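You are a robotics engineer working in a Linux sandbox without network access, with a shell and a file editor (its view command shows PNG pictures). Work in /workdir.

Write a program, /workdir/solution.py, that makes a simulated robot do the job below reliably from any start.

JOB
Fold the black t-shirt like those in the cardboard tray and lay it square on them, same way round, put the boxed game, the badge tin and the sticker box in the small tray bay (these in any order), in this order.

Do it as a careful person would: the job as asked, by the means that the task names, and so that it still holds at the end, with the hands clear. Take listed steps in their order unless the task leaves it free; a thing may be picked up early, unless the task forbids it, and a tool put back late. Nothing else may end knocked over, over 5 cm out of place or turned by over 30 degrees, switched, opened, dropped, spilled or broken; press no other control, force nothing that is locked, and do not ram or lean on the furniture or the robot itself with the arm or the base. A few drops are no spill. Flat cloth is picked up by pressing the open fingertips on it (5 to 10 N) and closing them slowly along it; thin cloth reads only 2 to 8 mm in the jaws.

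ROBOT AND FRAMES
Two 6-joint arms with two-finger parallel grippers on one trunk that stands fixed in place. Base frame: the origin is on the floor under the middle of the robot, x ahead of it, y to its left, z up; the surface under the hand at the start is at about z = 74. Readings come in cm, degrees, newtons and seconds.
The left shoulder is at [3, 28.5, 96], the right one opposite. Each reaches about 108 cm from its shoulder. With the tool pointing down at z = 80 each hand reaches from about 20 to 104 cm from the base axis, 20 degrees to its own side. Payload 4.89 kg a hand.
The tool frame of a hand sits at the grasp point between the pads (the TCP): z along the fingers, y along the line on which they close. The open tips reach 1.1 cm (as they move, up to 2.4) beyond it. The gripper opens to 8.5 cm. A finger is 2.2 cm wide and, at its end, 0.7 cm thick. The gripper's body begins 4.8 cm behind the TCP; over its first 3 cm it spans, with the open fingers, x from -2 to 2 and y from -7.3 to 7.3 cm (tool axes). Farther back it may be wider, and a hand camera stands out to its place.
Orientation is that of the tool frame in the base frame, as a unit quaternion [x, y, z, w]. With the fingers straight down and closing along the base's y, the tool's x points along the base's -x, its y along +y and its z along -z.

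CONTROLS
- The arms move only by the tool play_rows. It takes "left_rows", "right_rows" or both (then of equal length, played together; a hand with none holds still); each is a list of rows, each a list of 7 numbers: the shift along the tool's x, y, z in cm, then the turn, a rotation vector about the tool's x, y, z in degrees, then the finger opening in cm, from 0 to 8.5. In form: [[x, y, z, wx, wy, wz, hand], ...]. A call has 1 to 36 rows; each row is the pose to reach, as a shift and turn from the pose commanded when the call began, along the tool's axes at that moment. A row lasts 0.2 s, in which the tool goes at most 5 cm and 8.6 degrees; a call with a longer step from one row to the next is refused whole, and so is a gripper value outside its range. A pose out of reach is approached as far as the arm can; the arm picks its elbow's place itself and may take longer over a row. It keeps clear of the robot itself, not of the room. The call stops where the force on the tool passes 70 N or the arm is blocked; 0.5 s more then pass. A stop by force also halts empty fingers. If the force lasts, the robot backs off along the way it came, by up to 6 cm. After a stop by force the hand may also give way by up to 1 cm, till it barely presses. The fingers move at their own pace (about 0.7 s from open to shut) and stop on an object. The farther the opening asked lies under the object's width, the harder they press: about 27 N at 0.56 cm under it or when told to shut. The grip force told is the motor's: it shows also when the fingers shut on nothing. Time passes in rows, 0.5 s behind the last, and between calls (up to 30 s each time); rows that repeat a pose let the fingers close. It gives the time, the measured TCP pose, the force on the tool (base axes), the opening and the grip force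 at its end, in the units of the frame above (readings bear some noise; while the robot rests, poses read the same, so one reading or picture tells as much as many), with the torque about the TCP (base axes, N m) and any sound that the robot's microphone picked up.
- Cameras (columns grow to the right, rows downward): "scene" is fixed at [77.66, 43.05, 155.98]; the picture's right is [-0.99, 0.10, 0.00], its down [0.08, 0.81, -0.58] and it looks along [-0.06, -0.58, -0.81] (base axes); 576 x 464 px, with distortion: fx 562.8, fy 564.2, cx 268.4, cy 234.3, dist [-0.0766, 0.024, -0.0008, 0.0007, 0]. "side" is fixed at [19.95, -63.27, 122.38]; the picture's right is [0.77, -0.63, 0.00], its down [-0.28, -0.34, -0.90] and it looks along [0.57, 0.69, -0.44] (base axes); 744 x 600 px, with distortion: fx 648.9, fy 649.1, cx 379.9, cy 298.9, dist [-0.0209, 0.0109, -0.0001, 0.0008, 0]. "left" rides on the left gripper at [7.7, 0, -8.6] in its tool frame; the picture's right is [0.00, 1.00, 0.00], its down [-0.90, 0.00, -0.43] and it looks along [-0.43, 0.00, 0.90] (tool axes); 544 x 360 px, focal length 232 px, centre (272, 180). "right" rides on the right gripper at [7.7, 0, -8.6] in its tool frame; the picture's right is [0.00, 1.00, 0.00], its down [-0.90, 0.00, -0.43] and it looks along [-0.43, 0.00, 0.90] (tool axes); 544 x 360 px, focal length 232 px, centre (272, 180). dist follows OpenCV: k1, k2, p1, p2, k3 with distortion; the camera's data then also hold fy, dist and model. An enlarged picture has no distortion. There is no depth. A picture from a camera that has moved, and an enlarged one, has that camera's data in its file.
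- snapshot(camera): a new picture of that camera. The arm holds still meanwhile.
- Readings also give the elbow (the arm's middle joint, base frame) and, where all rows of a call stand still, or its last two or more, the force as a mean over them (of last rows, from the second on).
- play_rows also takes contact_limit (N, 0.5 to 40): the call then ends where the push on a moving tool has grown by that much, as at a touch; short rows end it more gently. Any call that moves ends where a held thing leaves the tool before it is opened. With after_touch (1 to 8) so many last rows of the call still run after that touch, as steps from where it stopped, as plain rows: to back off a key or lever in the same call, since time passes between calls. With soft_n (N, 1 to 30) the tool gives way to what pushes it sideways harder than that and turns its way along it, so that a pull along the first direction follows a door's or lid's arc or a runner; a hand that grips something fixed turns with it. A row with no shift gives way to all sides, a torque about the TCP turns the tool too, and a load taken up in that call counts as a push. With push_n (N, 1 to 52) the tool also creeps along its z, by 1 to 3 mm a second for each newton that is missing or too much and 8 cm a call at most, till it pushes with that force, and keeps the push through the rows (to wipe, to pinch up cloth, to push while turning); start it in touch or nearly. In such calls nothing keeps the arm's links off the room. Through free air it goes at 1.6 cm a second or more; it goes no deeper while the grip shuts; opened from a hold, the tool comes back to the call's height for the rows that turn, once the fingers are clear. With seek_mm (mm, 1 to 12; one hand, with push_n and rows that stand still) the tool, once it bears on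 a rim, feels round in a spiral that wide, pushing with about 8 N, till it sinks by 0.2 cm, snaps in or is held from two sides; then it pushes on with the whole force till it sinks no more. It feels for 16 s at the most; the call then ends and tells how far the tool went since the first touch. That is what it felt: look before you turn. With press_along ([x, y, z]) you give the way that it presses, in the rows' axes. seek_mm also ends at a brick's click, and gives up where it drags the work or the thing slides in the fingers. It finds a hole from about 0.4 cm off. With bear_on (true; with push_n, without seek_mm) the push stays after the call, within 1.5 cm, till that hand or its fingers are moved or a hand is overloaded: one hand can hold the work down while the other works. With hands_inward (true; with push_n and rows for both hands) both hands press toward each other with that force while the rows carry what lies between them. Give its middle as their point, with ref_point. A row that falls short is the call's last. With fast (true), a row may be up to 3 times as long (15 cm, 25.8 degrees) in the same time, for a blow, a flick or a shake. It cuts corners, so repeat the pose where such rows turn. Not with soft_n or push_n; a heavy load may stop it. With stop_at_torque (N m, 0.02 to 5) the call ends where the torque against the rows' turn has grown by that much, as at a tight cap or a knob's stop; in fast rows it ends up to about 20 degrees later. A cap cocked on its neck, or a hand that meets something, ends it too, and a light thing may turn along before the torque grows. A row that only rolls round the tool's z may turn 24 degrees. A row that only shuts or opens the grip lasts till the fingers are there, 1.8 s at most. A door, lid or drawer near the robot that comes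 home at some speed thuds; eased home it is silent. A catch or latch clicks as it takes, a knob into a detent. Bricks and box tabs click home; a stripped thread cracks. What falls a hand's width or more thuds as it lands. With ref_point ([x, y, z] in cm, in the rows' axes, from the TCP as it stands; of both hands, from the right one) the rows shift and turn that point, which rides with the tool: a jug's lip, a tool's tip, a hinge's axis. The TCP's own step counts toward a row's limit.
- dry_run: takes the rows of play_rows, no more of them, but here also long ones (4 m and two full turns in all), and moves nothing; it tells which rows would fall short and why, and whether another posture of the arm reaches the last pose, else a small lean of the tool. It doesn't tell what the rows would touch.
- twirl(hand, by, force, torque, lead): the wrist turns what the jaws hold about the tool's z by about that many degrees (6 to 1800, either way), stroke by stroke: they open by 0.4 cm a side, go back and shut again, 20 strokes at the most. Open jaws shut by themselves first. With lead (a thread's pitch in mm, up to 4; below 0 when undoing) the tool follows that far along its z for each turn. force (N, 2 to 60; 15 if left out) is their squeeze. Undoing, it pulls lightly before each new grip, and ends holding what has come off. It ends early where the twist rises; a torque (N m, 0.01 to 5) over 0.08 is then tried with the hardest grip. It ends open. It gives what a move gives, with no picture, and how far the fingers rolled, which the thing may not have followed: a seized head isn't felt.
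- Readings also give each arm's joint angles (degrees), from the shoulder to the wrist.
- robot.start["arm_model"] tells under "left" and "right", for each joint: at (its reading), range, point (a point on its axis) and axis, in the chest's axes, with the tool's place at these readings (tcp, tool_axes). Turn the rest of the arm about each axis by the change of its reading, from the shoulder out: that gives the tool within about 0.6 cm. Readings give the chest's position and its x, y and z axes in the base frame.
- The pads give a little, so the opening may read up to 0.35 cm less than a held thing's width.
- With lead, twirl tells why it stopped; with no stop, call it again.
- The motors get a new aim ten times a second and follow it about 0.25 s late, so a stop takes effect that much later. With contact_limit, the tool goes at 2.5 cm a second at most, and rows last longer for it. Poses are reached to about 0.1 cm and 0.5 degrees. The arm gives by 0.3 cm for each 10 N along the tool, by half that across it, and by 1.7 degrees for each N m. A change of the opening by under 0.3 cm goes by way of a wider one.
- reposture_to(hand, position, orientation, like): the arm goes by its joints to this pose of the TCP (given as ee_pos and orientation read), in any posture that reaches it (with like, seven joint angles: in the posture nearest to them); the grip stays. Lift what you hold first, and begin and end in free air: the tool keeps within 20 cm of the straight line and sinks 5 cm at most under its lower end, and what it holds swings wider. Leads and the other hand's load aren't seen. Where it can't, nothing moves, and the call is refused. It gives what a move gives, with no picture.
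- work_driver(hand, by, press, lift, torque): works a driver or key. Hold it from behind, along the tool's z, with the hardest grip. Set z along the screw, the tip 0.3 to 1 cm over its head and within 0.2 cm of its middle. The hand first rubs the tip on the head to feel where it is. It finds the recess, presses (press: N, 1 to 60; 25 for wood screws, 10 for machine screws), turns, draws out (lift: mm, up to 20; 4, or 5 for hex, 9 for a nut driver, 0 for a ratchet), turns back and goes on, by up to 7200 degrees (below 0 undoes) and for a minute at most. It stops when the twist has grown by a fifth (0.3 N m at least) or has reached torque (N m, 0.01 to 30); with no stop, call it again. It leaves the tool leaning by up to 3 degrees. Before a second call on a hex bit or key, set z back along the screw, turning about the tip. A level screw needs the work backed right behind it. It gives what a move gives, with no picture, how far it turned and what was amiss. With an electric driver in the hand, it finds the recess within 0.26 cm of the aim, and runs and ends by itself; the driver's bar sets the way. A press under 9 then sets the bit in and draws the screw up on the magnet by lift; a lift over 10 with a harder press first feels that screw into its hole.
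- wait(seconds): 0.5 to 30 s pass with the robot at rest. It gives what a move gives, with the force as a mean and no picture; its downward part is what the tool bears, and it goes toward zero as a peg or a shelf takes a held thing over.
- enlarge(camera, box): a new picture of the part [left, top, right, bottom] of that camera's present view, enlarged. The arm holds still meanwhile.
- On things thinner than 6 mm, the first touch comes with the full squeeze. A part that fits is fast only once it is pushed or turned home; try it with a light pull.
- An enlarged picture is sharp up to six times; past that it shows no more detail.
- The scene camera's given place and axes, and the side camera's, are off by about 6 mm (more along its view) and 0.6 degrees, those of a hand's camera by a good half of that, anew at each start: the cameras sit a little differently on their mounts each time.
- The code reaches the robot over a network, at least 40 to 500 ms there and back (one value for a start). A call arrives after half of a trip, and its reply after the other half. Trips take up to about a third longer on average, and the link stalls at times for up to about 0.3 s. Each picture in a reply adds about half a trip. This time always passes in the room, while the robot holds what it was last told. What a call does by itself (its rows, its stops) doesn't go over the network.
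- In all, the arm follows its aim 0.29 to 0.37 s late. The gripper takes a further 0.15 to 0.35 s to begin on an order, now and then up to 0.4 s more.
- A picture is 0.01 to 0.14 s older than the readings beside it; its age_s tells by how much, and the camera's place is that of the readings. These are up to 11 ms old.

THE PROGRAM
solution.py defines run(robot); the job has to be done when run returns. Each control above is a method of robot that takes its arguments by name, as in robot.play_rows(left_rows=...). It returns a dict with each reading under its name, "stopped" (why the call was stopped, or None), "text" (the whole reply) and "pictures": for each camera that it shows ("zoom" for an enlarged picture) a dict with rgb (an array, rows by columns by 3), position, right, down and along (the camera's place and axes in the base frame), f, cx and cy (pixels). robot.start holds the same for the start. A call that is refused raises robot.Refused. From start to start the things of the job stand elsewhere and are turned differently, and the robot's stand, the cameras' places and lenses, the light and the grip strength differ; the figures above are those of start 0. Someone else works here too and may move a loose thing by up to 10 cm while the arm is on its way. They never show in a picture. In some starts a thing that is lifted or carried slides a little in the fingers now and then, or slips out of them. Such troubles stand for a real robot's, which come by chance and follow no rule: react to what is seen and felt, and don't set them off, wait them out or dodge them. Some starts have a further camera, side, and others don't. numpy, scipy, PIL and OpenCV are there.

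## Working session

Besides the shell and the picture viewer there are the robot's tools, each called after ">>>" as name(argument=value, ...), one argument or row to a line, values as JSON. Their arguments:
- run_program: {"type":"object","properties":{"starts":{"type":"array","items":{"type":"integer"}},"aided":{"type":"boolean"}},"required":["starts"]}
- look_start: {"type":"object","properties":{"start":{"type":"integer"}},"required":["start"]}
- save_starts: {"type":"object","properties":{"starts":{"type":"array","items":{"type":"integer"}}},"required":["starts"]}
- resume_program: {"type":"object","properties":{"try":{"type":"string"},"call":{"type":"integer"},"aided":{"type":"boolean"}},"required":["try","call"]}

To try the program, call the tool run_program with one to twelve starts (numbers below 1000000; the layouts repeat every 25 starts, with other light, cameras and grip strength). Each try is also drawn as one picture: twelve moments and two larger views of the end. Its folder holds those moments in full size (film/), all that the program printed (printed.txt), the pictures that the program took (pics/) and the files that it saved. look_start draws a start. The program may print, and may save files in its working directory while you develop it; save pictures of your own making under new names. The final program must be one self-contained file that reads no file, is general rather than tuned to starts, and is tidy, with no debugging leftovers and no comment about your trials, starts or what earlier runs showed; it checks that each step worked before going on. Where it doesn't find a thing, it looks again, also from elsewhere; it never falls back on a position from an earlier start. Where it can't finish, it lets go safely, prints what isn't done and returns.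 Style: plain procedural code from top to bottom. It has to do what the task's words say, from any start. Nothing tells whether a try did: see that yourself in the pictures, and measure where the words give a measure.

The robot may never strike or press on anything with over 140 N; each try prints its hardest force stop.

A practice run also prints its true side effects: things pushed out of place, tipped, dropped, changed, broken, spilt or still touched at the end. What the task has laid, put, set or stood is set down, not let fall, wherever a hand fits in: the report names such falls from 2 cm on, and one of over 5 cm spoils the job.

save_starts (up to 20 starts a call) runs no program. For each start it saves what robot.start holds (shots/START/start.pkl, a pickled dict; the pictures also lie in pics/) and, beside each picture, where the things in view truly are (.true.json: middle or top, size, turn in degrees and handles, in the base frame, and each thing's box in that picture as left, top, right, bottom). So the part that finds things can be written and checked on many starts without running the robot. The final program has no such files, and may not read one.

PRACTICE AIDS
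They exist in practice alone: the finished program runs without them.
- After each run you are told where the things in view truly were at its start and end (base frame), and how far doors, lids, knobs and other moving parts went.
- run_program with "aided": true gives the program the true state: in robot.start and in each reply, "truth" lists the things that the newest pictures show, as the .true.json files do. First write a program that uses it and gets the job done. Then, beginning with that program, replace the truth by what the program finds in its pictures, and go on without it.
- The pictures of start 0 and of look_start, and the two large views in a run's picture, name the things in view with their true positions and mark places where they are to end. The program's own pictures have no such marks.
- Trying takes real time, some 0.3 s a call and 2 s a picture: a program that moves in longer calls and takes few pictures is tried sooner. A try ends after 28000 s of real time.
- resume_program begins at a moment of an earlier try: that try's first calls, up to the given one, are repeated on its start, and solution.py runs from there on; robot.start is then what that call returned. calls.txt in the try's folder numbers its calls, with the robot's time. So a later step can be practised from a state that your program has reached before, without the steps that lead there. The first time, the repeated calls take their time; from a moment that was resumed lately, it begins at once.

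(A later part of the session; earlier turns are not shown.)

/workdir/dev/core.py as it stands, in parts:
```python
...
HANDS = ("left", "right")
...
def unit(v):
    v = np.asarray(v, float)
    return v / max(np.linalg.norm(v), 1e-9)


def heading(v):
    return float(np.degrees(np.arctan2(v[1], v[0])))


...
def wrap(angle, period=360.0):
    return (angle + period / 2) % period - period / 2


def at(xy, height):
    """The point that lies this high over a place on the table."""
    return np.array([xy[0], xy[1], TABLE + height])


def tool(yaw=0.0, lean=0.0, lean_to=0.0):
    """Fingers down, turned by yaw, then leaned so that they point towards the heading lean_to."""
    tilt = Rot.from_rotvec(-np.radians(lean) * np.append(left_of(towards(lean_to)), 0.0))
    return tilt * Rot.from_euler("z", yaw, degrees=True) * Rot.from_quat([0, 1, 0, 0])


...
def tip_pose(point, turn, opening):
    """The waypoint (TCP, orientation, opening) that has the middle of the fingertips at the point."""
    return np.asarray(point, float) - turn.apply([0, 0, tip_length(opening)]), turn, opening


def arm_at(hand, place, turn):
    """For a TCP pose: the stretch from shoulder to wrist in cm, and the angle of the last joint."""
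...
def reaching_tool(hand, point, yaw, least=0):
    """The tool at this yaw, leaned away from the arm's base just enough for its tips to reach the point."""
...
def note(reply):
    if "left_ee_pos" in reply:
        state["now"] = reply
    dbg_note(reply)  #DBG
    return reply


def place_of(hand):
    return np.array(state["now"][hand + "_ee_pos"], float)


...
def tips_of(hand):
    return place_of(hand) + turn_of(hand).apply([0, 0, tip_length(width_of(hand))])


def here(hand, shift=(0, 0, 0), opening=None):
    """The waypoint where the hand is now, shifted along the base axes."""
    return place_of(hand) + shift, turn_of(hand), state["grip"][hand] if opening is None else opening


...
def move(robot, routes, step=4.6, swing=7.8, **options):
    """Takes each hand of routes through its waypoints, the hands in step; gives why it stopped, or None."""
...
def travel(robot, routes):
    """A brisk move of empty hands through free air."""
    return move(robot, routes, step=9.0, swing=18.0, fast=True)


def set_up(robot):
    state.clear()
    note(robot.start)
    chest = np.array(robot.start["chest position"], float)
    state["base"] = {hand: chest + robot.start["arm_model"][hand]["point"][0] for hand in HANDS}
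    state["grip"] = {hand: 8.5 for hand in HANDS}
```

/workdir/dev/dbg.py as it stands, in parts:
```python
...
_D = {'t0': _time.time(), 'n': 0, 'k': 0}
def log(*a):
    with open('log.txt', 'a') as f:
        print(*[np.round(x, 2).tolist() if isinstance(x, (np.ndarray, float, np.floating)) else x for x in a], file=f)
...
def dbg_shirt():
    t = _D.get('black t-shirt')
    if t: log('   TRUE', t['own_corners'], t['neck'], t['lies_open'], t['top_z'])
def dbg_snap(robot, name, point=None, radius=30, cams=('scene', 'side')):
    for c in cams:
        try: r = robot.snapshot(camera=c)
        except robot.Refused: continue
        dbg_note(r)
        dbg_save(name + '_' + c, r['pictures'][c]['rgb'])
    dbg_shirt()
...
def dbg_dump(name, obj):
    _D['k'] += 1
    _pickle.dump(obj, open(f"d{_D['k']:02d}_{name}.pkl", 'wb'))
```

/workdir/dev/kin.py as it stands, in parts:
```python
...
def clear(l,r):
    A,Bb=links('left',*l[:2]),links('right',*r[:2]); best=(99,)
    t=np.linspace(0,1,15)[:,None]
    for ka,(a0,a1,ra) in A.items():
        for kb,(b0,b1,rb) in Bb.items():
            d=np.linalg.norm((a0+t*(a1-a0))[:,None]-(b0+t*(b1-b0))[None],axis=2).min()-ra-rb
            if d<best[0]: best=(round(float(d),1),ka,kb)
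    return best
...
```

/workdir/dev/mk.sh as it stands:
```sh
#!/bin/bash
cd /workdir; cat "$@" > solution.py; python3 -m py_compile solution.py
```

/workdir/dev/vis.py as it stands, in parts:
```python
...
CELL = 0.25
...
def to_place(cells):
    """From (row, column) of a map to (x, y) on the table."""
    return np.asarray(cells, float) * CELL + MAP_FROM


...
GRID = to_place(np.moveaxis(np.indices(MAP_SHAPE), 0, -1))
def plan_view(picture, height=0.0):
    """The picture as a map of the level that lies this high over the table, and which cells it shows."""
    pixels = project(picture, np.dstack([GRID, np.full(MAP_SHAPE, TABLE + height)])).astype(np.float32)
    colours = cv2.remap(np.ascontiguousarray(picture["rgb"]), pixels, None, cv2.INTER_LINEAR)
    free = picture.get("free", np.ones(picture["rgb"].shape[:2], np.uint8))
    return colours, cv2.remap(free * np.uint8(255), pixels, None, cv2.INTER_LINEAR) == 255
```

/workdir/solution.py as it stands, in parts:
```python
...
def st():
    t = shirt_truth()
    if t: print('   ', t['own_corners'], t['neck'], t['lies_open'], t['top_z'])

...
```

View /workdir/view/a.png

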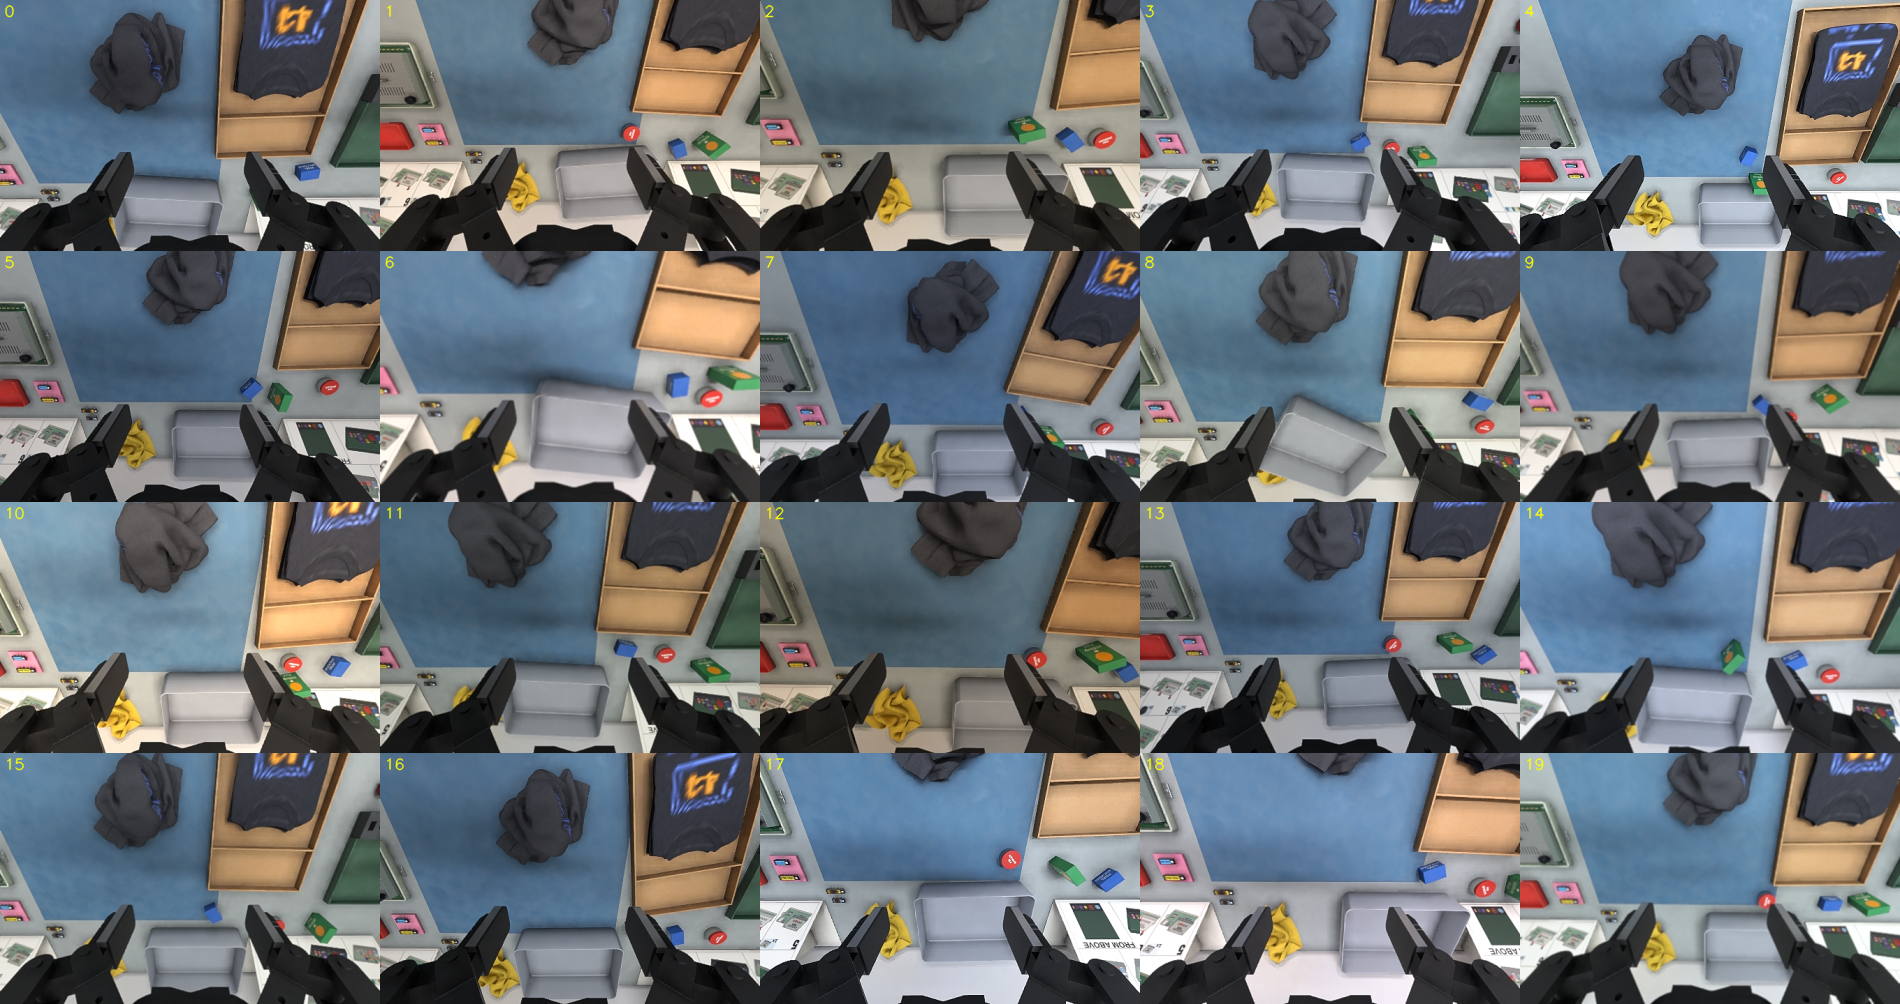

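```bash
cd /workdir; cat >> dev/vis.py <<'E'


def disc(radius):
    size = 2 * int(round(radius / CELL)) + 1
    return cv2.getStructuringElement(cv2.MORPH_ELLIPSE, (size, size))


def grown(mask, radius):
    return cv2.dilate(mask.astype(np.uint8), disc(radius)) > 0


def shrunk(mask, radius):
    return cv2.erode(mask.astype(np.uint8), disc(radius)) > 0


def patches(mask, least):
    """The connected parts of a mask that cover at least so many square cm, the largest first."""
    count, labels, stats, _ = cv2.connectedComponentsWithStats(mask.astype(np.uint8), connectivity=4)
    order = sorted(range(1, count), key=lambda k: -stats[k, 4])
    return [labels == k for k in order if stats[k, 4] * CELL ** 2 >= least]


def outline(mask):
    contours, _ = cv2.findContours(mask.astype(np.uint8), cv2.RETR_EXTERNAL, cv2.CHAIN_APPROX_NONE)
    return to_place(max(contours, key=len)[:, 0, ::-1])


def tints(colours):
    """Blue against red, green against both, and the brightness of red, all as logarithms."""
    red, green, blue = np.moveaxis(np.log(cv2.GaussianBlur(colours.astype(np.float32), (0, 0), 0.8) + 4.0), -1, 0)
    return blue - red, green - (red + blue) / 2, red
E
cat > dev/e3.py <<'E'

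def look(robot, centre, name):
    turn = tool(0, 10, 180)
    park = tip_pose(at((48, 10), 38), tool(0), 4.0)
    travel(robot, {"left": [here("left", (0, 0, max(0, 90 - place_of("left")[2]))), park],
                   "right": [here("right", (0, 0, max(0, 90 - place_of("right")[2]))), (at(centre + (6, 0), 60), turn, 8.5)]})
    r = note(robot.enlarge(camera="right", box=[111, 0, 433, 213]))
    dbg_dump(name, r["pictures"]["zoom"]); dbg_shirt()
    return r["pictures"]["zoom"]

def shirt_mask(pic, centre):
    colours, seen = plan_view(pic, 0.4)
    blue, green, light = tints(colours)
    area = seen & (np.abs(GRID - centre).max(axis=2) < 25)
    mat = area & (blue > np.percentile(blue[area], 80) - 0.15)
    b0, l0 = np.median(blue[mat]), np.median(light[mat])
    m = area & (blue < b0 - 0.23) & (blue > b0 - 0.75) & (light < l0 + 0.3)
    return ndimage.binary_fill_holes(patches(grown(shrunk(m, 0.5), 0.5), 50)[0])

def pinch(robot, grips, variant, opening=4.0):
    travel(robot, {h: [tip_pose(at(p, 14), turn, opening)] for h, (p, turn) in grips.items()})
    move(robot, {h: [tip_pose(at(p, 0.9), turn, opening)] for h, (p, turn) in grips.items()}, step=3.5)
    if variant == 0:
        move(robot, {h: [here(h)] * 3 + [here(h, opening=0)] for h in grips}, push_n=6)
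    elif variant == 1:
        move(robot, {h: [here(h)] * 3 + [here(h, opening=2), here(h, opening=0)] for h in grips}, push_n=6)
    elif variant == 2:
        move(robot, {h: [here(h)] * 3 + [here(h, (0.02 * k, 0, 0), opening=w) for k, w in enumerate([3.2, 2.4, 1.6, 0, 0, 0], 1)] for h in grips}, push_n=6)
    elif variant == 3:
        move(robot, {h: [here(h)] * 3 for h in grips}, push_n=6)
        move(robot, {h: [here(h, (0, 0, 0.2), opening=0)] * 4 for h in grips})

def let_go(robot, hands, opening=4.0):
    move(robot, {h: [here(h, opening=opening), here(h, (0, 0, 3), opening), here(h, (0, 0, 8), opening)] for h in hands})

def spread(robot, a, b, off, variant):
    phi = heading(b - a)
    pinch(robot, {"left": (b, tool(phi - 180)), "right": (a, tool(phi))}, variant)
    m = np.array([52.0 + 0.6 * off[0], -21 + off[1]])
    tl, tr = tool(0, 35, -80), tool(150, 35, 0)
    move(robot, {"left": [here("left", (0, 0, 15)), tip_pose(at(m - (14, 0), 40), tl, 0)], "right": [here("right", (0, 0, 15)), tip_pose(at(m + (14, 0), 40), tool(150, 10, 0), 0)]})
    move(robot, {"left": [here("left", (-9, 0, 0))], "right": [tip_pose(at(m + (26, 0), 40), tool(150, 30, 0), 0)]}, step=0.5, contact_limit=2.5)
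    dbg_snap(robot, 'taut', cams=('side',))
    half = min(np.linalg.norm(tips_of("left") - tips_of("right")) / 2 - 0.5, 22)
    move(robot, {"left": [tip_pose(at(m + (-half, 0), 29), tl, 0), tip_pose(at(m + (-half, -20), 11), tool(0, 45, -80), 0), tip_pose(at(m + (-half + 2, -31), 1.5), tool(0, 45, -80), 0)],
                 "right": [tip_pose(at(m + (half, 0), 29), tr, 0), tip_pose(at(m + (half, -20), 11), tool(145, 15, 0), 0), tip_pose(at(m + (half - 2, -31), 1), tool(140), 0)]}, step=3.5)
    let_go(robot, HANDS, 2.5)

def lay(robot, h0, h1, off, variant):
    u = unit(h0 - h1)
    yaw = wrap(heading(u), 180)
    lean = next(k for k in range(0, 40, 3) if k > 26 or arm_at("left", *tip_pose(at(h0, 12), tool(yaw, k, yaw), 4)[:2])[0] < 79)
    pinch(robot, {"left": (h0, tool(yaw, lean, yaw)), "right": (h1, tool(yaw))}, variant)
    half = np.linalg.norm(h0 - h1) / 2
    yaw += wrap(90 - heading(u))
    x0, yc = max(27.0, 27 + off[0]), -41 + off[1]
    mid = np.array([42.0, yc + 6])
    v = unit(u + (0, 1)); m1 = (mid + (h0 + h1) / 2) / 2
    L = lambda p, z, lean, to: tip_pose(at(p, z), tool(yaw, lean, to), 0)
    move(robot, {"left": [tip_pose(at(m1 + half * v, 16), reaching_tool("left", at(m1 + half * v, 16), yaw - wrap(90 - heading(v))), 0), L(mid + (0, half), 32, 10, -70), L((x0, yc + half), 49, 25, -110)],
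                 "right": [tip_pose(at(m1 - half * v, 16), tool(yaw - wrap(90 - heading(v))), 0), L(mid - (0, half), 32, 15, 200), L((x0, yc - half), 49, 40, 200)]})
    move(robot, {"left": [here("left", (0, 2.5, 0))], "right": [here("right", (0, -2.5, 0))]}, step=0.5, contact_limit=2.5)
    dbg_snap(robot, 'hang', cams=('side',))
    half = np.linalg.norm(tips_of("left") - tips_of("right")) / 2 - 0.4
    move(robot, {"left": [L((x0, yc + half), 41, 25, -110), L((x0 + 20, yc + half), 22, 20, -70), L((x0 + 39, yc + half), 5, 22, -50), L((x0 + 44, yc + half), 1, 22, -50)],
                 "right": [L((x0, yc - half), 41, 40, 200), L((x0 + 20, yc - half), 22, 20, 200), L((x0 + 39, yc - half), 5, 0, 200), L((x0 + 44, yc - half), 0.6, 0, 200)]}, step=3.5)
    let_go(robot, HANDS, 3)

def run(robot):
    set_up(robot)
    c = np.array(_D['black t-shirt']['centre'][:2])
    off = np.round((c - (48.5, -31.5)) / 5) * 5
    variant = int(round(robot.start['left_ee_pos'][0] * 100)) % 4
    log('variant', variant, off)
    centre = np.array([52.0, -40.0]) + off
    pic = look(robot, centre, 'heap')
    dbg_dump('wide', note(robot.snapshot(camera='right'))['pictures']['right'])
    dbg_dump('wideleft', note(robot.snapshot(camera='left'))['pictures']['left'])
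    P = outline(shirt_mask(pic, centre))
    i, j = np.unravel_index(np.argmax(np.linalg.norm(P[:, None] - P[None], axis=2)), (len(P),) * 2)
    a, b = sorted([P[i], P[j]], key=lambda p: p[1])
    log('ends', a - c, b - c)
    u = unit(b - a)
    spread(robot, a + 1.5 * u, b - 1.5 * u, off, variant)
    look(robot, centre, 'spread')
    h0, h1 = np.array(_D['black t-shirt']['own_corners'])[:2, :2]
    if np.linalg.norm(h0 - h1) < 22: return
    lay(robot, h0, h1, off, variant)
    look(robot, centre, 'laid')
E
cat > dev/mock.py <<'E'
import pickle, numpy as np
from scipy.spatial.transform import Rotation as Rot
import kin
class Refused(Exception): pass
class Mock:
    Refused=Refused
    def __init__(s, start=0):
        s.start=pickle.load(open(f'/workdir/shots/{start}/start.pkl','rb')); s.r=dict(s.start); s.span=44; s.verbose=True
    def play_rows(s, left_rows=None, right_rows=None, fast=False, contact_limit=None, **k):
        rows={'left':left_rows,'right':right_rows}; n=len(left_rows or right_rows); assert n<=36
        P0={h:(np.array(s.r[h+'_ee_pos']),Rot.from_quat(s.r[h+'_orientation'])) for h in rows}; P=dict(P0)
        worst=(99,); st={h:[] for h in rows}; r=dict(s.r); r['stopped']=None
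        for i in range(n):
            for h in rows:
                if rows[h]:
                    w=rows[h][i]; q=(P0[h][0]+P0[h][1].apply(w[:3]),P0[h][1]*Rot.from_rotvec(w[3:6],degrees=True))
                    d=np.linalg.norm(q[0]-P[h][0]); a=np.degrees((P[h][1].inv()*q[1]).magnitude())
                    assert d<=5*(3 if fast else 1) and a<=8.6*(3 if fast else 1),(d,a)
                    P[h]=q; r[h+'_width']=max(w[6],0.35)
                st[h].append(kin.arm_at(h,*P[h]))
            c=kin.clear(P['left'],P['right'])
            if c[0]<worst[0]: worst=c+(i,)
            if contact_limit and left_rows and right_rows and np.linalg.norm(P['left'][0]-P['right'][0])>s.span: r['stopped']='force'; break
        for h in rows: r[h+'_ee_pos']=P[h][0].tolist(); r[h+'_orientation']=P[h][1].as_quat().tolist(); r[h+'_finger_force']=20
        r['t']=round(r['t']+0.2*n+0.8,1); s.r=r
        import sys
        f=sys._getframe(2); nm=f.f_code.co_name+'<'+f.f_back.f_code.co_name
        if s.verbose: print(f"{nm:26s} t={r['t']:5.1f} n={n:2d}",worst,*[f"{h[0]}: st {min(x[0] for x in st[h]):.0f}..{max(x[0] for x in st[h]):.1f} roll {max(abs(x[1]) for x in st[h]):.0f}" for h in rows])
        s.hist=getattr(s,'hist',[])+[(nm,worst,{h:(min(x[0] for x in st[h]),max(x[0] for x in st[h]),max(abs(x[1]) for x in st[h])) for h in rows})]
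        return r
    def enlarge(s,**k): return {'pictures':{'zoom':None}}
    def snapshot(s,camera): return {'pictures':s.start['pictures']}
E
cat > dev/t2.py <<'E'
import sys,os; sys.path.insert(0,'/workdir/dev'); os.makedirs('/tmp/m',exist_ok=True); os.chdir('/tmp/m')
from mock import Mock
exec(open('/workdir/solution.py').read())
for off,sw in [((-5,-5),1),((0,-5),-1),((5,15),1)]:
    off=np.array(off,float); r=Mock(); set_up(r); print(off)
    look(r,off+(52,-40),'x'); spread(r,off+(53,-41),off+(41.5,-22),off,0); look(r,off+(52,-40),'x')
    lay(r,off+(52-14.5*sw,-23),off+(52+14.5*sw,-23),off,0); look(r,off+(52,-40),'x')
E
dev/mk.sh dev/core.py dev/dbg.py dev/vis.py dev/e3.py; python3 dev/t2.py
```

```text
[-5. -5.]
travel<look                t=  2.0 n= 6 (23.6, 'kn', 'kn', 0) l: st 52..59.0 roll 23 r: st 50..74.8 roll 18
travel<pinch               t=  4.4 n= 8 (6.7, 'w2', 'w1', 7) l: st 58..66.8 roll 21 r: st 35..69.5 roll 145
pinch<spread               t=  6.0 n= 4 (6.7, 'w2', 'w1', 0) l: st 64..66.0 roll 3 r: st 30..33.6 roll 145
pinch<spread               t=  7.6 n= 4 (6.7, 'w2', 'w1', 0) l: st 64..64.5 roll 3 r: st 30..30.5 roll 145
spread<<module>            t= 11.2 n=14 (6.7, 'w2', 'w1', 0) l: st 60..67.4 roll 55 r: st 31..60.6 roll 147
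spread<<module>            t= 16.6 n=23 (3.6, 'cam', 'up', 18) l: st 58..59.9 roll 60 r: st 60..60.6 roll 148
spread<<module>            t= 20.8 n=17 (-0.2, 'cam', 'up', 7) l: st 52..75.1 roll 71 r: st 47..56.8 roll 165
let_go<spread              t= 22.4 n= 4 (0.4, 'w2', 'up', 3) l: st 75..75.1 roll 71 r: st 54..55.1 roll 165
travel<look                t= 25.2 n=10 (-1.4, 'w2', 'up', 0) l: st 57..74.7 roll 71 r: st 56..74.8 roll 165
travel<pinch               t= 27.2 n= 6 (7.4, 'w2', 'up', 5) l: st 58..66.2 roll 59 r: st 49..69.0 roll 15
pinch<lay                  t= 28.8 n= 4 (7.4, 'w2', 'up', 0) l: st 64..65.4 roll 59 r: st 46..48.1 roll 1
pinch<lay                  t= 30.4 n= 4 (8.3, 'w2', 'up', 0) l: st 64..63.9 roll 59 r: st 46..46.0 roll 1
lay<<module>               t= 35.0 n=19 (7.8, 'kn', 'up', 18) l: st 63..74.5 roll 52 r: st 42..58.3 roll 60
lay<<module>               t= 36.8 n= 5 (6.5, 'kn', 'up', 4) l: st 73..74.2 roll 31 r: st 58..58.5 roll 58
lay<<module>               t= 41.8 n=21 (6.0, 'kn', 'up', 2) l: st 66..76.3 roll 51 r: st 49..57.1 roll 61
let_go<lay                 t= 43.4 n= 4 (21.7, 'w3', 'cam', 0) l: st 76..76.7 roll 51 r: st 57..58.4 roll 61
travel<look                t= 45.6 n= 7 (21.7, 'w3', 'cam', 0) l: st 59..77.3 roll 51 r: st 60..74.8 roll 61
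[ 0. -5.]
travel<look                t=  2.0 n= 6 (23.6, 'kn', 'kn', 0) l: st 52..59.0 roll 23 r: st 50..77.7 roll 17
travel<pinch               t=  4.4 n= 8 (7.1, 'w2', 'w1', 7) l: st 59..68.9 roll 20 r: st 40..72.5 roll 143
pinch<spread               t=  6.0 n= 4 (7.1, 'w2', 'w1', 0) l: st 67..68.1 roll 6 r: st 36..38.3 roll 143
pinch<spread               t=  7.6 n= 4 (7.1, 'w2', 'w1', 0) l: st 67..66.6 roll 6 r: st 36..35.6 roll 143
spread<<module>            t= 11.2 n=14 (7.1, 'w2', 'w1', 0) l: st 61..69.5 roll 53 r: st 36..62.8 roll 147
spread<<module>            t= 16.6 n=23 (4.1, 'cam', 'up', 18) l: st 59..61.1 roll 58 r: st 62..62.7 roll 148
spread<<module>            t= 20.8 n=17 (2.2, 'cam', 'up', 7) l: st 53..75.8 roll 69 r: st 50..59.2 roll 164
let_go<spread              t= 22.4 n= 4 (2.5, 'w2', 'up', 3) l: st 75..75.8 roll 69 r: st 57..58.0 roll 164
travel<look                t= 25.2 n=10 (0.6, 'w2', 'up', 0) l: st 57..75.5 roll 69 r: st 59..77.7 roll 164
travel<pinch               t= 27.2 n= 6 (8.2, 'w2', 'w3', 5) l: st 60..78.9 roll 43 r: st 28..69.1 roll 15
pinch<lay                  t= 28.8 n= 4 (8.2, 'w2', 'w3', 0) l: st 77..78.3 roll 43 r: st 22..26.5 roll 1
pinch<lay                  t= 30.4 n= 4 (8.2, 'w2', 'w3', 0) l: st 77..77.4 roll 43 r: st 22..22.4 roll 1
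lay<<module>               t= 35.0 n=19 (7.8, 'kn', 'up', 18) l: st 70..76.8 roll 150 r: st 22..58.3 roll 122
lay<<module>               t= 36.8 n= 5 (6.5, 'kn', 'up', 4) l: st 73..74.2 roll 150 r: st 58..58.5 roll 125
lay<<module>               t= 41.8 n=21 (6.0, 'kn', 'up', 2) l: st 66..76.3 roll 149 r: st 49..57.1 roll 125
let_go<lay                 t= 43.4 n= 4 (21.2, 'cam', 'w1', 0) l: st 76..76.7 roll 129 r: st 57..58.4 roll 119
travel<look                t= 45.6 n= 7 (21.3, 'cam', 'w1', 0) l: st 59..77.3 roll 129 r: st 60..77.7 roll 119
[ 5. 15.]
travel<look                t=  1.8 n= 5 (23.5, 'kn', 'kn', 1) l: st 52..59.0 roll 23 r: st 50..82.3 roll 10
travel<pinch               t=  4.2 n= 8 (11.2, 'w3', 'w2', 7) l: st 55..57.8 roll 21 r: st 47..77.2 roll 118
pinch<spread               t=  5.8 n= 4 (11.2, 'w3', 'w2', 0) l: st 52..54.3 roll 21 r: st 43..45.3 roll 118
pinch<spread               t=  7.4 n= 4 (11.2, 'w3', 'w2', 0) l: st 52..52.4 roll 21 r: st 43..43.1 roll 118
spread<<module>            t= 11.0 n=14 (11.2, 'w3', 'w2', 0) l: st 50..55.9 roll 34 r: st 44..71.5 roll 130
spread<<module>            t= 16.4 n=23 (13.8, 'kn', 'el', 18) l: st 46..49.9 roll 40 r: st 71..71.4 roll 132
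spread<<module>            t= 20.6 n=17 (11.3, 'cam', 'sh', 13) l: st 38..57.6 roll 62 r: st 56..68.5 roll 147
let_go<spread              t= 22.2 n= 4 (9.5, 'cam', 'up', 3) l: st 57..57.6 roll 62 r: st 58..59.4 roll 147
travel<look                t= 25.0 n=10 (7.3, 'cam', 'up', 0) l: st 52..59.0 roll 62 r: st 61..82.3 roll 147
travel<pinch               t= 27.0 n= 6 (11.3, 'w3', 'w2', 5) l: st 53..57.1 roll 41 r: st 65..77.7 roll 17
pinch<lay                  t= 28.6 n= 4 (11.3, 'w3', 'w2', 0) l: st 51..52.7 roll 41 r: st 63..64.4 roll 17
pinch<lay                  t= 30.2 n= 4 (11.3, 'w3', 'w2', 0) l: st 51..50.7 roll 41 r: st 63..62.8 roll 17
lay<<module>               t= 34.8 n=19 (10.4, 'w3', 'w2', 1) l: st 49..64.1 roll 52 r: st 48..62.4 roll 88
lay<<module>               t= 36.6 n= 5 (17.7, 'w3', 'cam', 0) l: st 63..63.8 roll 50 r: st 62..62.4 roll 87
lay<<module>               t= 41.6 n=21 (20.8, 'w3', 'cam', 2) l: st 54..66.6 roll 64 r: st 52..59.8 roll 85
let_go<lay                 t= 43.2 n= 4 (21.7, 'w3', 'cam', 0) l: st 67..67.1 roll 64 r: st 59..60.2 roll 78
travel<look                t= 45.4 n= 7 (21.7, 'w3', 'cam', 0) l: st 59..67.9 roll 64 r: st 61..82.3 roll 78
```

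```bash
cd /workdir; python3 - <<'E'
s=open('dev/e3.py').read()
s=s.replace('''    turn = tool(0, 10, 180)
''','''    eye = np.array([54.0, centre[1]])
    turn = tool(0, 10.4 - np.degrees(np.arctan2(centre[0] - 48, 70)), 180)
''').replace("at(centre + (6, 0), 60)","at(eye, 60)")
s=s.replace("52.0 + 0.6 * off[0]","53.0 + 0.4 * off[0]").replace("tool(0, 45, -80)","tool(0, 55, -90)").replace("tool(145, 15, 0)","tool(140, 38, 0)").replace("-31), 1), tool(140)","-31), 1), tool(135, 35, -20)").replace("tool(150, 35, 0)","tool(150, 42, 0)").replace("tool(150, 10, 0)","tool(150, 25, 0)").replace("tool(150, 30, 0)","tool(150, 45, 0)")
open('dev/e3.py','w').write(s)
E
dev/mk.sh dev/core.py dev/dbg.py dev/vis.py dev/e3.py; python3 dev/t2.py | head -10; python3 -c "
import pickle
for s in range(25):
    d=pickle.load(open(f'shots/{s}/start.pkl','rb')); print(s,int(round(d['left_ee_pos'][0]*100))%4, d['pictures']['side']['position'][1]<-70,end='; ')"
```

```text
[-5. -5.]
travel<look                t=  2.0 n= 6 (23.6, 'kn', 'kn', 0) l: st 52..59.0 roll 23 r: st 50..75.8 roll 18
travel<pinch               t=  4.4 n= 8 (6.7, 'w2', 'w1', 7) l: st 58..66.8 roll 21 r: st 35..70.3 roll 145
pinch<spread               t=  6.0 n= 4 (6.7, 'w2', 'w1', 0) l: st 64..66.0 roll 3 r: st 30..33.6 roll 145
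pinch<spread               t=  7.6 n= 4 (6.7, 'w2', 'w1', 0) l: st 64..64.5 roll 3 r: st 30..30.5 roll 145
spread<<module>            t= 11.2 n=14 (6.5, 'w3', 'w1', 13) l: st 61..67.4 roll 54 r: st 31..54.7 roll 147
spread<<module>            t= 16.6 n=23 (5.6, 'cam', 'up', 18) l: st 58..60.7 roll 59 r: st 54..54.7 roll 148
spread<<module>            t= 20.8 n=17 (1.9, 'cam', 'up', 7) l: st 52..75.0 roll 73 r: st 41..52.4 roll 160
let_go<spread              t= 22.4 n= 4 (6.1, 'w3', 'up', 3) l: st 74..75.0 roll 73 r: st 42..41.9 roll 160
travel<look                t= 25.2 n=10 (5.2, 'w2', 'up', 0) l: st 57..73.8 roll 73 r: st 42..75.8 roll 160
0 3 False; 1 2 False; 2 1 True; 3 2 False; 4 0 False; 5 1 False; 6 0 False; 7 3 False; 8 1 False; 9 0 False; 10 2 False; 11 0 False; 12 2 False; 13 0 False; 14 0 True; 15 1 False; 16 1 False; 17 0 True; 18 2 False; 19 1 True; 20 3 False; 21 2 False; 22 3 True; 23 1 True; 24 1 False; 
```

>>> run_program(
  starts=[2,14,17,19,22,10,0,21],
  aided=true,
)

```text
start 2: the program ran to its end; ended at 63 s after 24 calls; force stops 0; side effects: none; picture: runs/006_start2/film.png
truly, at the start (base frame, cm): black t-shirt middle [43.2, -32.4, 77.2], its own corners (two of the hem, then the upper outer ends) [[51.1, -31.9, 74.1], [43.9, -32.9, 74.1], [38.3, -22.6, 74.1], [48.7, -40.1, 74.1]], the middle of its top edge [34.8, -30.3, 74.5], 20% lying open; boxed game middle [71.5, -13.6, 77.7], turned -75.0 degrees; small tray bay top [60.4, 5.3, 74.4], turned -85.0 degrees; badge tin middle [75.5, 7.6, 75.3], turned -64.0 degrees; sticker box middle [75.9, -0.4, 75.5], turned 46.0 degrees; care caddy middle [57.6, 32.0, 75.5], turned -90.0 degrees; care kit leaflet middle [93.9, 22.0, 87.3], turned -90.0 degrees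; air blower middle [40.0, 24.5, 79.1], turned -90.0 degrees; contact fluid bottle middle [40.0, 32.0, 77.5], turned -90.0 degrees; screen spray bottle middle [40.0, 39.5, 79.0], turned -90.0 degrees; grey washing tub middle [92.5, -17.9, 78.2], turned -90.0 degrees; swab tube middle [33.0, 24.5, 77.8], turned -90.0 degrees; stall tray middle [45.5, 4.1, 75.4], turned -85.0 degrees; contact eraser middle [33.0, 32.0, 76.3], turned -90.0 degrees; key brush middle [33.0, 39.5, 77.8], turned -90.0 degrees
truly, at the end (base frame, cm): black t-shirt middle [50.7, -40.9, 74.4], its own corners (two of the hem, then the upper outer ends) [[73.0, -27.4, 75.2], [71.7, -57.6, 75.4], [41.1, -56.9, 74.7], [40.8, -18.1, 74.7]], the middle of its top edge [30.9, -40.5, 74.2], 94% lying open; boxed game middle [71.5, -13.6, 77.7], turned -75.0 degrees; small tray bay top [60.4, 5.3, 74.4], turned -85.0 degrees; badge tin middle [75.5, 7.6, 75.3], turned -64.0 degrees; sticker box middle [75.9, -0.4, 75.5], turned 46.0 degrees; folded black t-shirt middle [39.2, 3.1, 77.5], turned -84.0 degrees; folded black t-shirt middle [40.4, 3.9, 75.4], turned -87.0 degrees; stall tray middle [45.5, 4.1, 75.4], turned -85.0 degrees; air blower middle [40.0, 24.5, 79.1], turned -90.0 degrees; swab tube middle [33.0, 24.5, 77.8], turned -90.0 degrees; contact fluid bottle middle [40.0, 32.0, 77.5], turned -90.0 degrees

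start 14: the program ran to its end; ended at 54 s after 24 calls; force stops 0; side effects: none; picture: runs/006_start14/film.png
truly, at the start (base frame, cm): black t-shirt middle [43.2, -27.4, 77.2], its own corners (two of the hem, then the upper outer ends) [[51.1, -26.9, 74.1], [43.9, -27.9, 74.1], [38.3, -17.6, 74.1], [48.7, -35.1, 74.1]], the middle of its top edge [34.8, -25.3, 74.5], 20% lying open; boxed game middle [69.4, -10.8, 77.7], turned -36.0 degrees; small tray bay top [59.8, 10.1, 74.4], turned -88.0 degrees; badge tin middle [77.2, 17.0, 75.3], turned -84.0 degrees; sticker box middle [72.8, 6.4, 75.5], turned 120.0 degrees; care caddy middle [57.6, 37.0, 75.5], turned -90.0 degrees; folded black t-shirt middle [38.5, 8.9, 77.5], turned -87.0 degrees; stall tray middle [44.8, 9.6, 75.4], turned -88.0 degrees; care kit leaflet middle [93.9, 27.0, 87.3], turned -90.0 degrees; folded black t-shirt middle [39.7, 9.5, 75.4], turned -89.0 degrees; contact fluid bottle middle [40.0, 37.0, 77.5], turned -90.0 degrees; air blower middle [40.0, 29.5, 79.1], turned -90.0 degrees; screen spray bottle middle [40.0, 44.5, 79.0], turned -90.0 degrees; grey washing tub middle [87.5, -21.4, 78.2], turned -96.0 degrees
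truly, at the end (base frame, cm): black t-shirt middle [50.2, -35.3, 74.5], its own corners (two of the hem, then the upper outer ends) [[73.6, -22.2, 74.8], [71.1, -53.1, 74.5], [41.0, -50.7, 74.5], [37.9, -21.4, 75.9]], the middle of its top edge [30.3, -33.8, 74.2], 89% lying open; boxed game middle [69.4, -10.8, 77.7], turned -36.0 degrees; small tray bay top [59.8, 10.1, 74.4], turned -88.0 degrees; badge tin middle [77.2, 17.0, 75.3], turned -84.0 degrees; sticker box middle [72.8, 6.4, 75.5], turned 120.0 degrees; folded black t-shirt middle [38.5, 8.9, 77.5], turned -87.0 degrees; stall tray middle [44.8, 9.6, 75.4], turned -88.0 degrees; folded black t-shirt middle [39.7, 9.5, 75.4], turned -89.0 degrees; air blower middle [40.0, 29.5, 79.1], turned -90.0 degrees; swab tube middle [33.0, 29.5, 77.8], turned -90.0 degrees

start 17: the program ran to its end; ended at 56 s after 24 calls; force stops 0; side effects: none; picture: runs/006_start17/film.png
truly, at the start (base frame, cm): black t-shirt middle [43.8, -30.5, 77.2], its own corners (two of the hem, then the upper outer ends) [[35.9, -31.0, 74.1], [43.1, -30.1, 74.1], [48.8, -40.4, 74.1], [38.3, -22.9, 74.1]], the middle of its top edge [52.2, -32.7, 74.5], 20% lying open; boxed game middle [73.3, -0.9, 77.7], turned -133.0 degrees; small tray bay top [59.0, 3.0, 74.4], turned -88.0 degrees; badge tin middle [70.9, -14.9, 75.3], turned -139.0 degrees; sticker box middle [77.2, 13.2, 75.5], turned -39.0 degrees; care caddy middle [57.6, 32.0, 75.5], turned -90.0 degrees; air blower middle [40.0, 24.5, 79.1], turned -90.0 degrees; contact fluid bottle middle [40.0, 32.0, 77.5], turned -90.0 degrees; stall tray middle [44.0, 2.5, 75.4], turned -88.0 degrees; screen spray bottle middle [40.0, 39.5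, 79.0], turned -90.0 degrees; swab tube middle [33.0, 24.5, 77.8], turned -90.0 degrees; care kit leaflet middle [93.9, 22.0, 87.3], turned -90.0 degrees; grey washing tub middle [89.6, -24.2, 78.2], turned -89.0 degrees; folded black t-shirt middle [37.7, 1.8, 77.5], turned -87.0 degrees; folded black t-shirt middle [38.9, 2.4, 75.4], turned -89.0 degrees; contact eraser middle [33.0, 32.0, 76.3], turned -90.0 degrees
truly, at the end (base frame, cm): black t-shirt middle [49.7, -40.0, 74.5], its own corners (two of the hem, then the upper outer ends) [[71.9, -24.3, 74.9], [72.4, -54.0, 74.9], [38.4, -57.0, 74.6], [38.5, -24.9, 74.2]], the middle of its top edge [30.2, -40.3, 74.2], 91% lying open; boxed game middle [73.3, -0.9, 77.7], turned -133.0 degrees; small tray bay top [59.0, 3.0, 74.4], turned -88.0 degrees; badge tin middle [70.9, -14.9, 75.3], turned -139.0 degrees; sticker box middle [77.2, 13.2, 75.5], turned -39.0 degrees; folded black t-shirt middle [37.7, 1.8, 77.5], turned -87.0 degrees; stall tray middle [44.0, 2.5, 75.4], turned -88.0 degrees; folded black t-shirt middle [38.9, 2.4, 75.4], turned -89.0 degrees; air blower middle [40.0, 24.5, 79.1], turned -90.0 degrees; swab tube middle [33.0, 24.5, 77.8], turned -90.0 degrees; contact fluid bottle middle [40.0, 32.0, 77.5], turned -90.0 degrees

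start 19: the program ran to its end; ended at 63 s after 24 calls; force stops 0; side effects: none; picture: runs/006_start19/film.png
truly, at the start (base frame, cm): black t-shirt middle [48.8, -35.6, 77.2], its own corners (two of the hem, then the upper outer ends) [[40.9, -36.1, 74.1], [48.1, -35.1, 74.1], [53.7, -45.4, 74.1], [43.3, -27.9, 74.1]], the middle of its top edge [57.2, -37.7, 74.5], 20% lying open; boxed game middle [79.6, 9.6, 77.7], turned -74.0 degrees; small tray bay top [68.3, -5.4, 74.4], turned -89.0 degrees; badge tin middle [79.9, -18.9, 75.3], turned -4.0 degrees; sticker box middle [81.1, 0.7, 75.5], turned 90.0 degrees; air blower middle [45.0, 19.5, 79.1], turned -90.0 degrees; contact fluid bottle middle [45.0, 27.0, 77.5], turned -90.0 degrees; swab tube middle [38.0, 19.5, 77.8], turned -90.0 degrees; care caddy middle [62.6, 27.0, 75.5], turned -90.0 degrees; screen spray bottle middle [45.0, 34.5, 79.0], turned -90.0 degrees; contact eraser middle [38.0, 27.0, 76.3], turned -90.0 degrees; folded black t-shirt middle [47.0, -6.2, 77.5], turned -88.0 degrees; folded black t-shirt middle [48.0, -5.7, 75.4], turned -90.0 degrees; green nozzle cap middle [34.7, 23.3, 74.9], turned 90.0 degrees; stall tray middle [53.3, -5.7, 75.4], turned -89.0 degrees; key brush middle [38.0, 34.5, 77.8], turned -90.0 degrees
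truly, at the end (base frame, cm): black t-shirt middle [50.4, -45.4, 74.4], its own corners (two of the hem, then the upper outer ends) [[73.0, -30.3, 74.3], [72.0, -62.4, 74.2], [39.1, -67.8, 75.2], [42.3, -28.5, 75.3]], the middle of its top edge [30.6, -44.9, 74.2], 95% lying open; boxed game middle [79.6, 9.6, 77.7], turned -74.0 degrees; small tray bay top [68.3, -5.4, 74.4], turned -89.0 degrees; badge tin middle [79.9, -18.9, 75.3], turned -4.0 degrees; sticker box middle [81.1, 0.7, 75.5], turned 90.0 degrees; air blower middle [45.0, 19.5, 79.1], turned -90.0 degrees; swab tube middle [38.0, 19.5, 77.8], turned -90.0 degrees; folded black t-shirt middle [47.0, -6.2, 77.5], turned -88.0 degrees; contact fluid bottle middle [45.0, 27.0, 77.5], turned -90.0 degrees; folded black t-shirt middle [48.0, -5.7, 75.4], turned -90.0 degrees; contact eraser middle [38.0, 27.0, 76.3], turned -90.0 degrees; stall tray middle [53.3, -5.7, 75.4], turned -89.0 degrees; blue cap middle [31.5, 19.5, 75.4], turned 90.0 degrees; green nozzle cap middle [34.7, 23.3, 74.9], turned 90.0 degrees; screen spray bottle middle [45.0, 34.5, 79.0], turned -90.0 degrees; care caddy middle [62.6, 27.0, 75.5], turned -90.0 degrees

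start 22: the program ran to its end; ended at 52 s after 26 calls; force stops 0; side effects: none; picture: runs/006_start22/film.png
truly, at the start (base frame, cm): black t-shirt middle [48.2, -22.4, 77.2], its own corners (two of the hem, then the upper outer ends) [[56.1, -21.9, 74.1], [48.9, -22.9, 74.1], [43.3, -12.6, 74.1], [53.7, -30.1, 74.1]], the middle of its top edge [39.8, -20.3, 74.5], 20% lying open; boxed game middle [76.9, 9.3, 77.7], turned -119.0 degrees; small tray bay top [65.3, 12.5, 74.4], turned -90.0 degrees; badge tin middle [78.9, 24.9, 75.3], turned -5.0 degrees; sticker box middle [79.0, 0.1, 75.5], turned -38.0 degrees; air blower middle [45.0, 34.5, 79.1], turned -90.0 degrees; contact fluid bottle middle [45.0, 42.0, 77.5], turned -90.0 degrees; care caddy middle [62.6, 42.0, 75.5], turned -90.0 degrees; swab tube middle [38.0, 34.5, 77.8], turned -90.0 degrees; screen spray bottle middle [45.0, 49.5, 79.0], turned -90.0 degrees; contact eraser middle [38.0, 42.0, 76.3], turned -90.0 degrees; folded black t-shirt middle [44.0, 12.0, 77.5], turned -89.0 degrees; stall tray middle [50.3, 12.5, 75.4], turned -90.0 degrees; key brush middle [38.0, 49.5, 77.8], turned -90.0 degrees; folded black t-shirt middle [45.0, 12.4, 75.4], turned -91.0 degrees; green nozzle cap middle [34.7, 38.3, 74.9], turned 90.0 degrees
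truly, at the end (base frame, cm): black t-shirt middle [50.1, -30.1, 74.5], its own corners (two of the hem, then the upper outer ends) [[71.7, -15.1, 75.0], [71.8, -44.3, 74.5], [40.9, -48.1, 74.1], [38.4, -17.1, 76.1]], the middle of its top edge [30.4, -29.9, 74.2], 89% lying open; boxed game middle [76.9, 9.3, 77.7], turned -119.0 degrees; small tray bay top [65.3, 12.5, 74.4], turned -90.0 degrees; badge tin middle [78.9, 24.9, 75.3], turned -5.0 degrees; sticker box middle [79.0, 0.1, 75.5], turned -38.0 degrees; folded black t-shirt middle [44.0, 12.0, 77.5], turned -89.0 degrees; folded black t-shirt middle [45.0, 12.4, 75.4], turned -91.0 degrees; stall tray middle [50.3, 12.5, 75.4], turned -90.0 degrees; air blower middle [45.0, 34.5, 79.1], turned -90.0 degrees

start 10: the program ran to its end; ended at 61 s after 24 calls; force stops 0; side effects: none; picture: runs/006_start10/film.png
truly, at the start (base frame, cm): black t-shirt middle [43.2, -37.4, 77.2], its own corners (two of the hem, then the upper outer ends) [[51.1, -36.9, 74.1], [43.9, -37.9, 74.1], [38.3, -27.6, 74.1], [48.7, -45.1, 74.1]], the middle of its top edge [34.8, -35.3, 74.5], 20% lying open; boxed game middle [79.7, -0.9, 77.7], turned -74.0 degrees; small tray bay top [60.9, -0.8, 74.4], turned -85.0 degrees; badge tin middle [73.2, -2.0, 75.3], turned -100.0 degrees; sticker box middle [74.5, 11.6, 75.5], turned -10.0 degrees; air blower middle [40.0, 19.5, 79.1], turned -90.0 degrees; care caddy middle [57.6, 27.0, 75.5], turned -90.0 degrees; contact fluid bottle middle [40.0, 27.0, 77.5], turned -90.0 degrees; swab tube middle [33.0, 19.5, 77.8], turned -90.0 degrees; screen spray bottle middle [40.0, 34.5, 79.0], turned -90.0 degrees; stall tray middle [45.9, -2.2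, 75.4], turned -85.0 degrees; folded black t-shirt middle [39.7, -3.2, 77.5], turned -83.0 degrees; contact eraser middle [33.0, 27.0, 76.3], turned -90.0 degrees; folded black t-shirt middle [40.9, -2.3, 75.4], turned -86.0 degrees; key brush middle [33.0, 34.5, 77.8], turned -90.0 degrees; blue cap middle [26.5, 19.5, 75.4], turned 90.0 degrees
truly, at the end (base frame, cm): black t-shirt middle [50.6, -45.6, 74.4], its own corners (two of the hem, then the upper outer ends) [[72.0, -31.6, 74.4], [72.6, -62.5, 74.8], [41.7, -62.1, 74.8], [41.6, -24.2, 75.2]], the middle of its top edge [30.6, -45.5, 74.3], 94% lying open; boxed game middle [79.7, -0.9, 77.7], turned -74.0 degrees; small tray bay top [60.9, -0.8, 74.4], turned -85.0 degrees; badge tin middle [73.2, -2.0, 75.3], turned -100.0 degrees; sticker box middle [74.5, 11.6, 75.5], turned -10.0 degrees; air blower middle [40.0, 19.5, 79.1], turned -90.0 degrees; folded black t-shirt middle [39.7, -3.2, 77.5], turned -83.0 degrees; swab tube middle [33.0, 19.5, 77.8], turned -90.0 degrees; stall tray middle [45.9, -2.2, 75.4], turned -85.0 degrees; folded black t-shirt middle [40.9, -2.3, 75.4], turned -86.0 degrees; contact fluid bottle middle [40.0, 27.0, 77.5], turned -90.0 degrees; care caddy middle [57.6, 27.0, 75.5], turned -90.0 degrees; contact eraser middle [33.0, 27.0, 76.3], turned -90.0 degrees; screen spray bottle middle [40.0, 34.5, 79.0], turned -90.0 degrees; green nozzle cap middle [29.7, 23.3, 74.9], turned 90.0 degrees; blue cap middle [26.5, 19.5, 75.4], turned 90.0 degrees

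start 0: the program ran to its end; ended at 55 s after 26 calls; force stops 0; side effects: none; picture: runs/006_start0/film.png
truly, at the start (base frame, cm): black t-shirt middle [48.8, -30.6, 77.2], its own corners (two of the hem, then the upper outer ends) [[40.9, -31.1, 74.1], [48.1, -30.1, 74.1], [53.7, -40.4, 74.1], [43.3, -22.9, 74.1]], the middle of its top edge [57.2, -32.7, 74.5], 20% lying open; boxed game middle [85.4, 2.3, 77.7], turned 88.0 degrees; small tray bay top [65.3, -0.1, 74.4], turned -88.0 degrees; badge tin middle [78.1, 2.7, 75.3], turned 51.0 degrees; sticker box middle [77.3, 14.5, 75.5], turned 102.0 degrees; air blower middle [45.0, 24.5, 79.1], turned -90.0 degrees; swab tube middle [38.0, 24.5, 77.8], turned -90.0 degrees; contact fluid bottle middle [45.0, 32.0, 77.5], turned -90.0 degrees; folded black t-shirt middle [44.0, -1.3, 77.5], turned -87.0 degrees; care caddy middle [62.6, 32.0, 75.5], turned -90.0 degrees; stall tray middle [50.3, -0.6, 75.4], turned -88.0 degrees; folded black t-shirt middle [45.1, -0.7, 75.4], turned -89.0 degrees; contact eraser middle [38.0, 32.0, 76.3], turned -90.0 degrees; screen spray bottle middle [45.0, 39.5, 79.0], turned -90.0 degrees; green nozzle cap middle [34.7, 28.3, 74.9], turned 90.0 degrees; blue cap middle [31.5, 24.5, 75.4], turned 90.0 degrees
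truly, at the end (base frame, cm): black t-shirt middle [50.0, -40.5, 74.4], its own corners (two of the hem, then the upper outer ends) [[73.4, -26.4, 74.7], [71.0, -57.2, 74.5], [35.9, -54.9, 76.1], [42.0, -22.2, 74.1]], the middle of its top edge [30.3, -40.0, 74.2], 93% lying open; boxed game middle [85.4, 2.3, 77.7], turned 88.0 degrees; small tray bay top [65.3, -0.1, 74.4], turned -88.0 degrees; badge tin middle [78.1, 2.7, 75.3], turned 51.0 degrees; sticker box middle [77.3, 14.5, 75.5], turned 102.0 degrees; folded black t-shirt middle [44.0, -1.3, 77.5], turned -87.0 degrees; air blower middle [45.0, 24.5, 79.1], turned -90.0 degrees; folded black t-shirt middle [45.1, -0.7, 75.4], turned -89.0 degrees; swab tube middle [38.0, 24.5, 77.8], turned -90.0 degrees; stall tray middle [50.3, -0.6, 75.4], turned -88.0 degrees; contact fluid bottle middle [45.0, 32.0, 77.5], turned -90.0 degrees; blue cap middle [31.5, 24.5, 75.4], turned 90.0 degrees

start 21: the program ran to its end; ended at 66 s after 24 calls; force stops 0; side effects: none; picture: runs/006_start21/film.png
truly, at the start (base frame, cm): black t-shirt middle [53.8, -15.5, 77.2], its own corners (two of the hem, then the upper outer ends) [[45.9, -16.0, 74.1], [53.1, -15.1, 74.1], [58.8, -25.4, 74.1], [48.3, -7.9, 74.1]], the middle of its top edge [62.2, -17.7, 74.5], 20% lying open; boxed game middle [87.2, 28.2, 77.7], turned 137.0 degrees; small tray bay top [70.1, 20.8, 74.4], turned -90.0 degrees; badge tin middle [85.9, 15.8, 75.3], turned 73.0 degrees; sticker box middle [76.6, -1.3, 75.5], turned -94.0 degrees; care caddy middle [67.6, 47.0, 75.5], turned -90.0 degrees; air blower middle [50.0, 39.5, 79.1], turned -90.0 degrees; stall tray middle [55.1, 20.9, 75.4], turned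 -90.0 degrees; contact fluid bottle middle [50.0, 47.0, 77.5], turned -90.0 degrees; folded black t-shirt middle [48.8, 20.4, 77.5], turned -89.0 degrees; folded black t-shirt middle [49.8, 20.8, 75.4], turned -92.0 degrees; swab tube middle [43.0, 39.5, 77.8], turned -90.0 degrees; screen spray bottle middle [50.0, 54.5, 79.0], turned -90.0 degrees; contact eraser middle [43.0, 47.0, 76.3], turned -90.0 degrees; care kit leaflet middle [103.9, 37.0, 87.3], turned -90.0 degrees; green nozzle cap middle [39.7, 43.3, 74.9], turned 90.0 degrees
truly, at the end (base frame, cm): black t-shirt middle [55.2, -24.9, 74.6], its own corners (two of the hem, then the upper outer ends) [[76.7, -8.6, 74.4], [77.8, -37.8, 74.5], [45.3, -43.1, 75.0], [45.9, -8.9, 75.0]], the middle of its top edge [35.8, -25.5, 74.3], 89% lying open; boxed game middle [87.2, 28.2, 77.7], turned 137.0 degrees; small tray bay top [70.1, 20.8, 74.4], turned -90.0 degrees; badge tin middle [85.9, 15.8, 75.3], turned 73.0 degrees; sticker box middle [76.6, -1.3, 75.5], turned -94.0 degrees; folded black t-shirt middle [48.8, 20.4, 77.5], turned -89.0 degrees; folded black t-shirt middle [49.8, 20.8, 75.4], turned -92.0 degrees; stall tray middle [55.1, 20.9, 75.4], turned -90.0 degrees
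```

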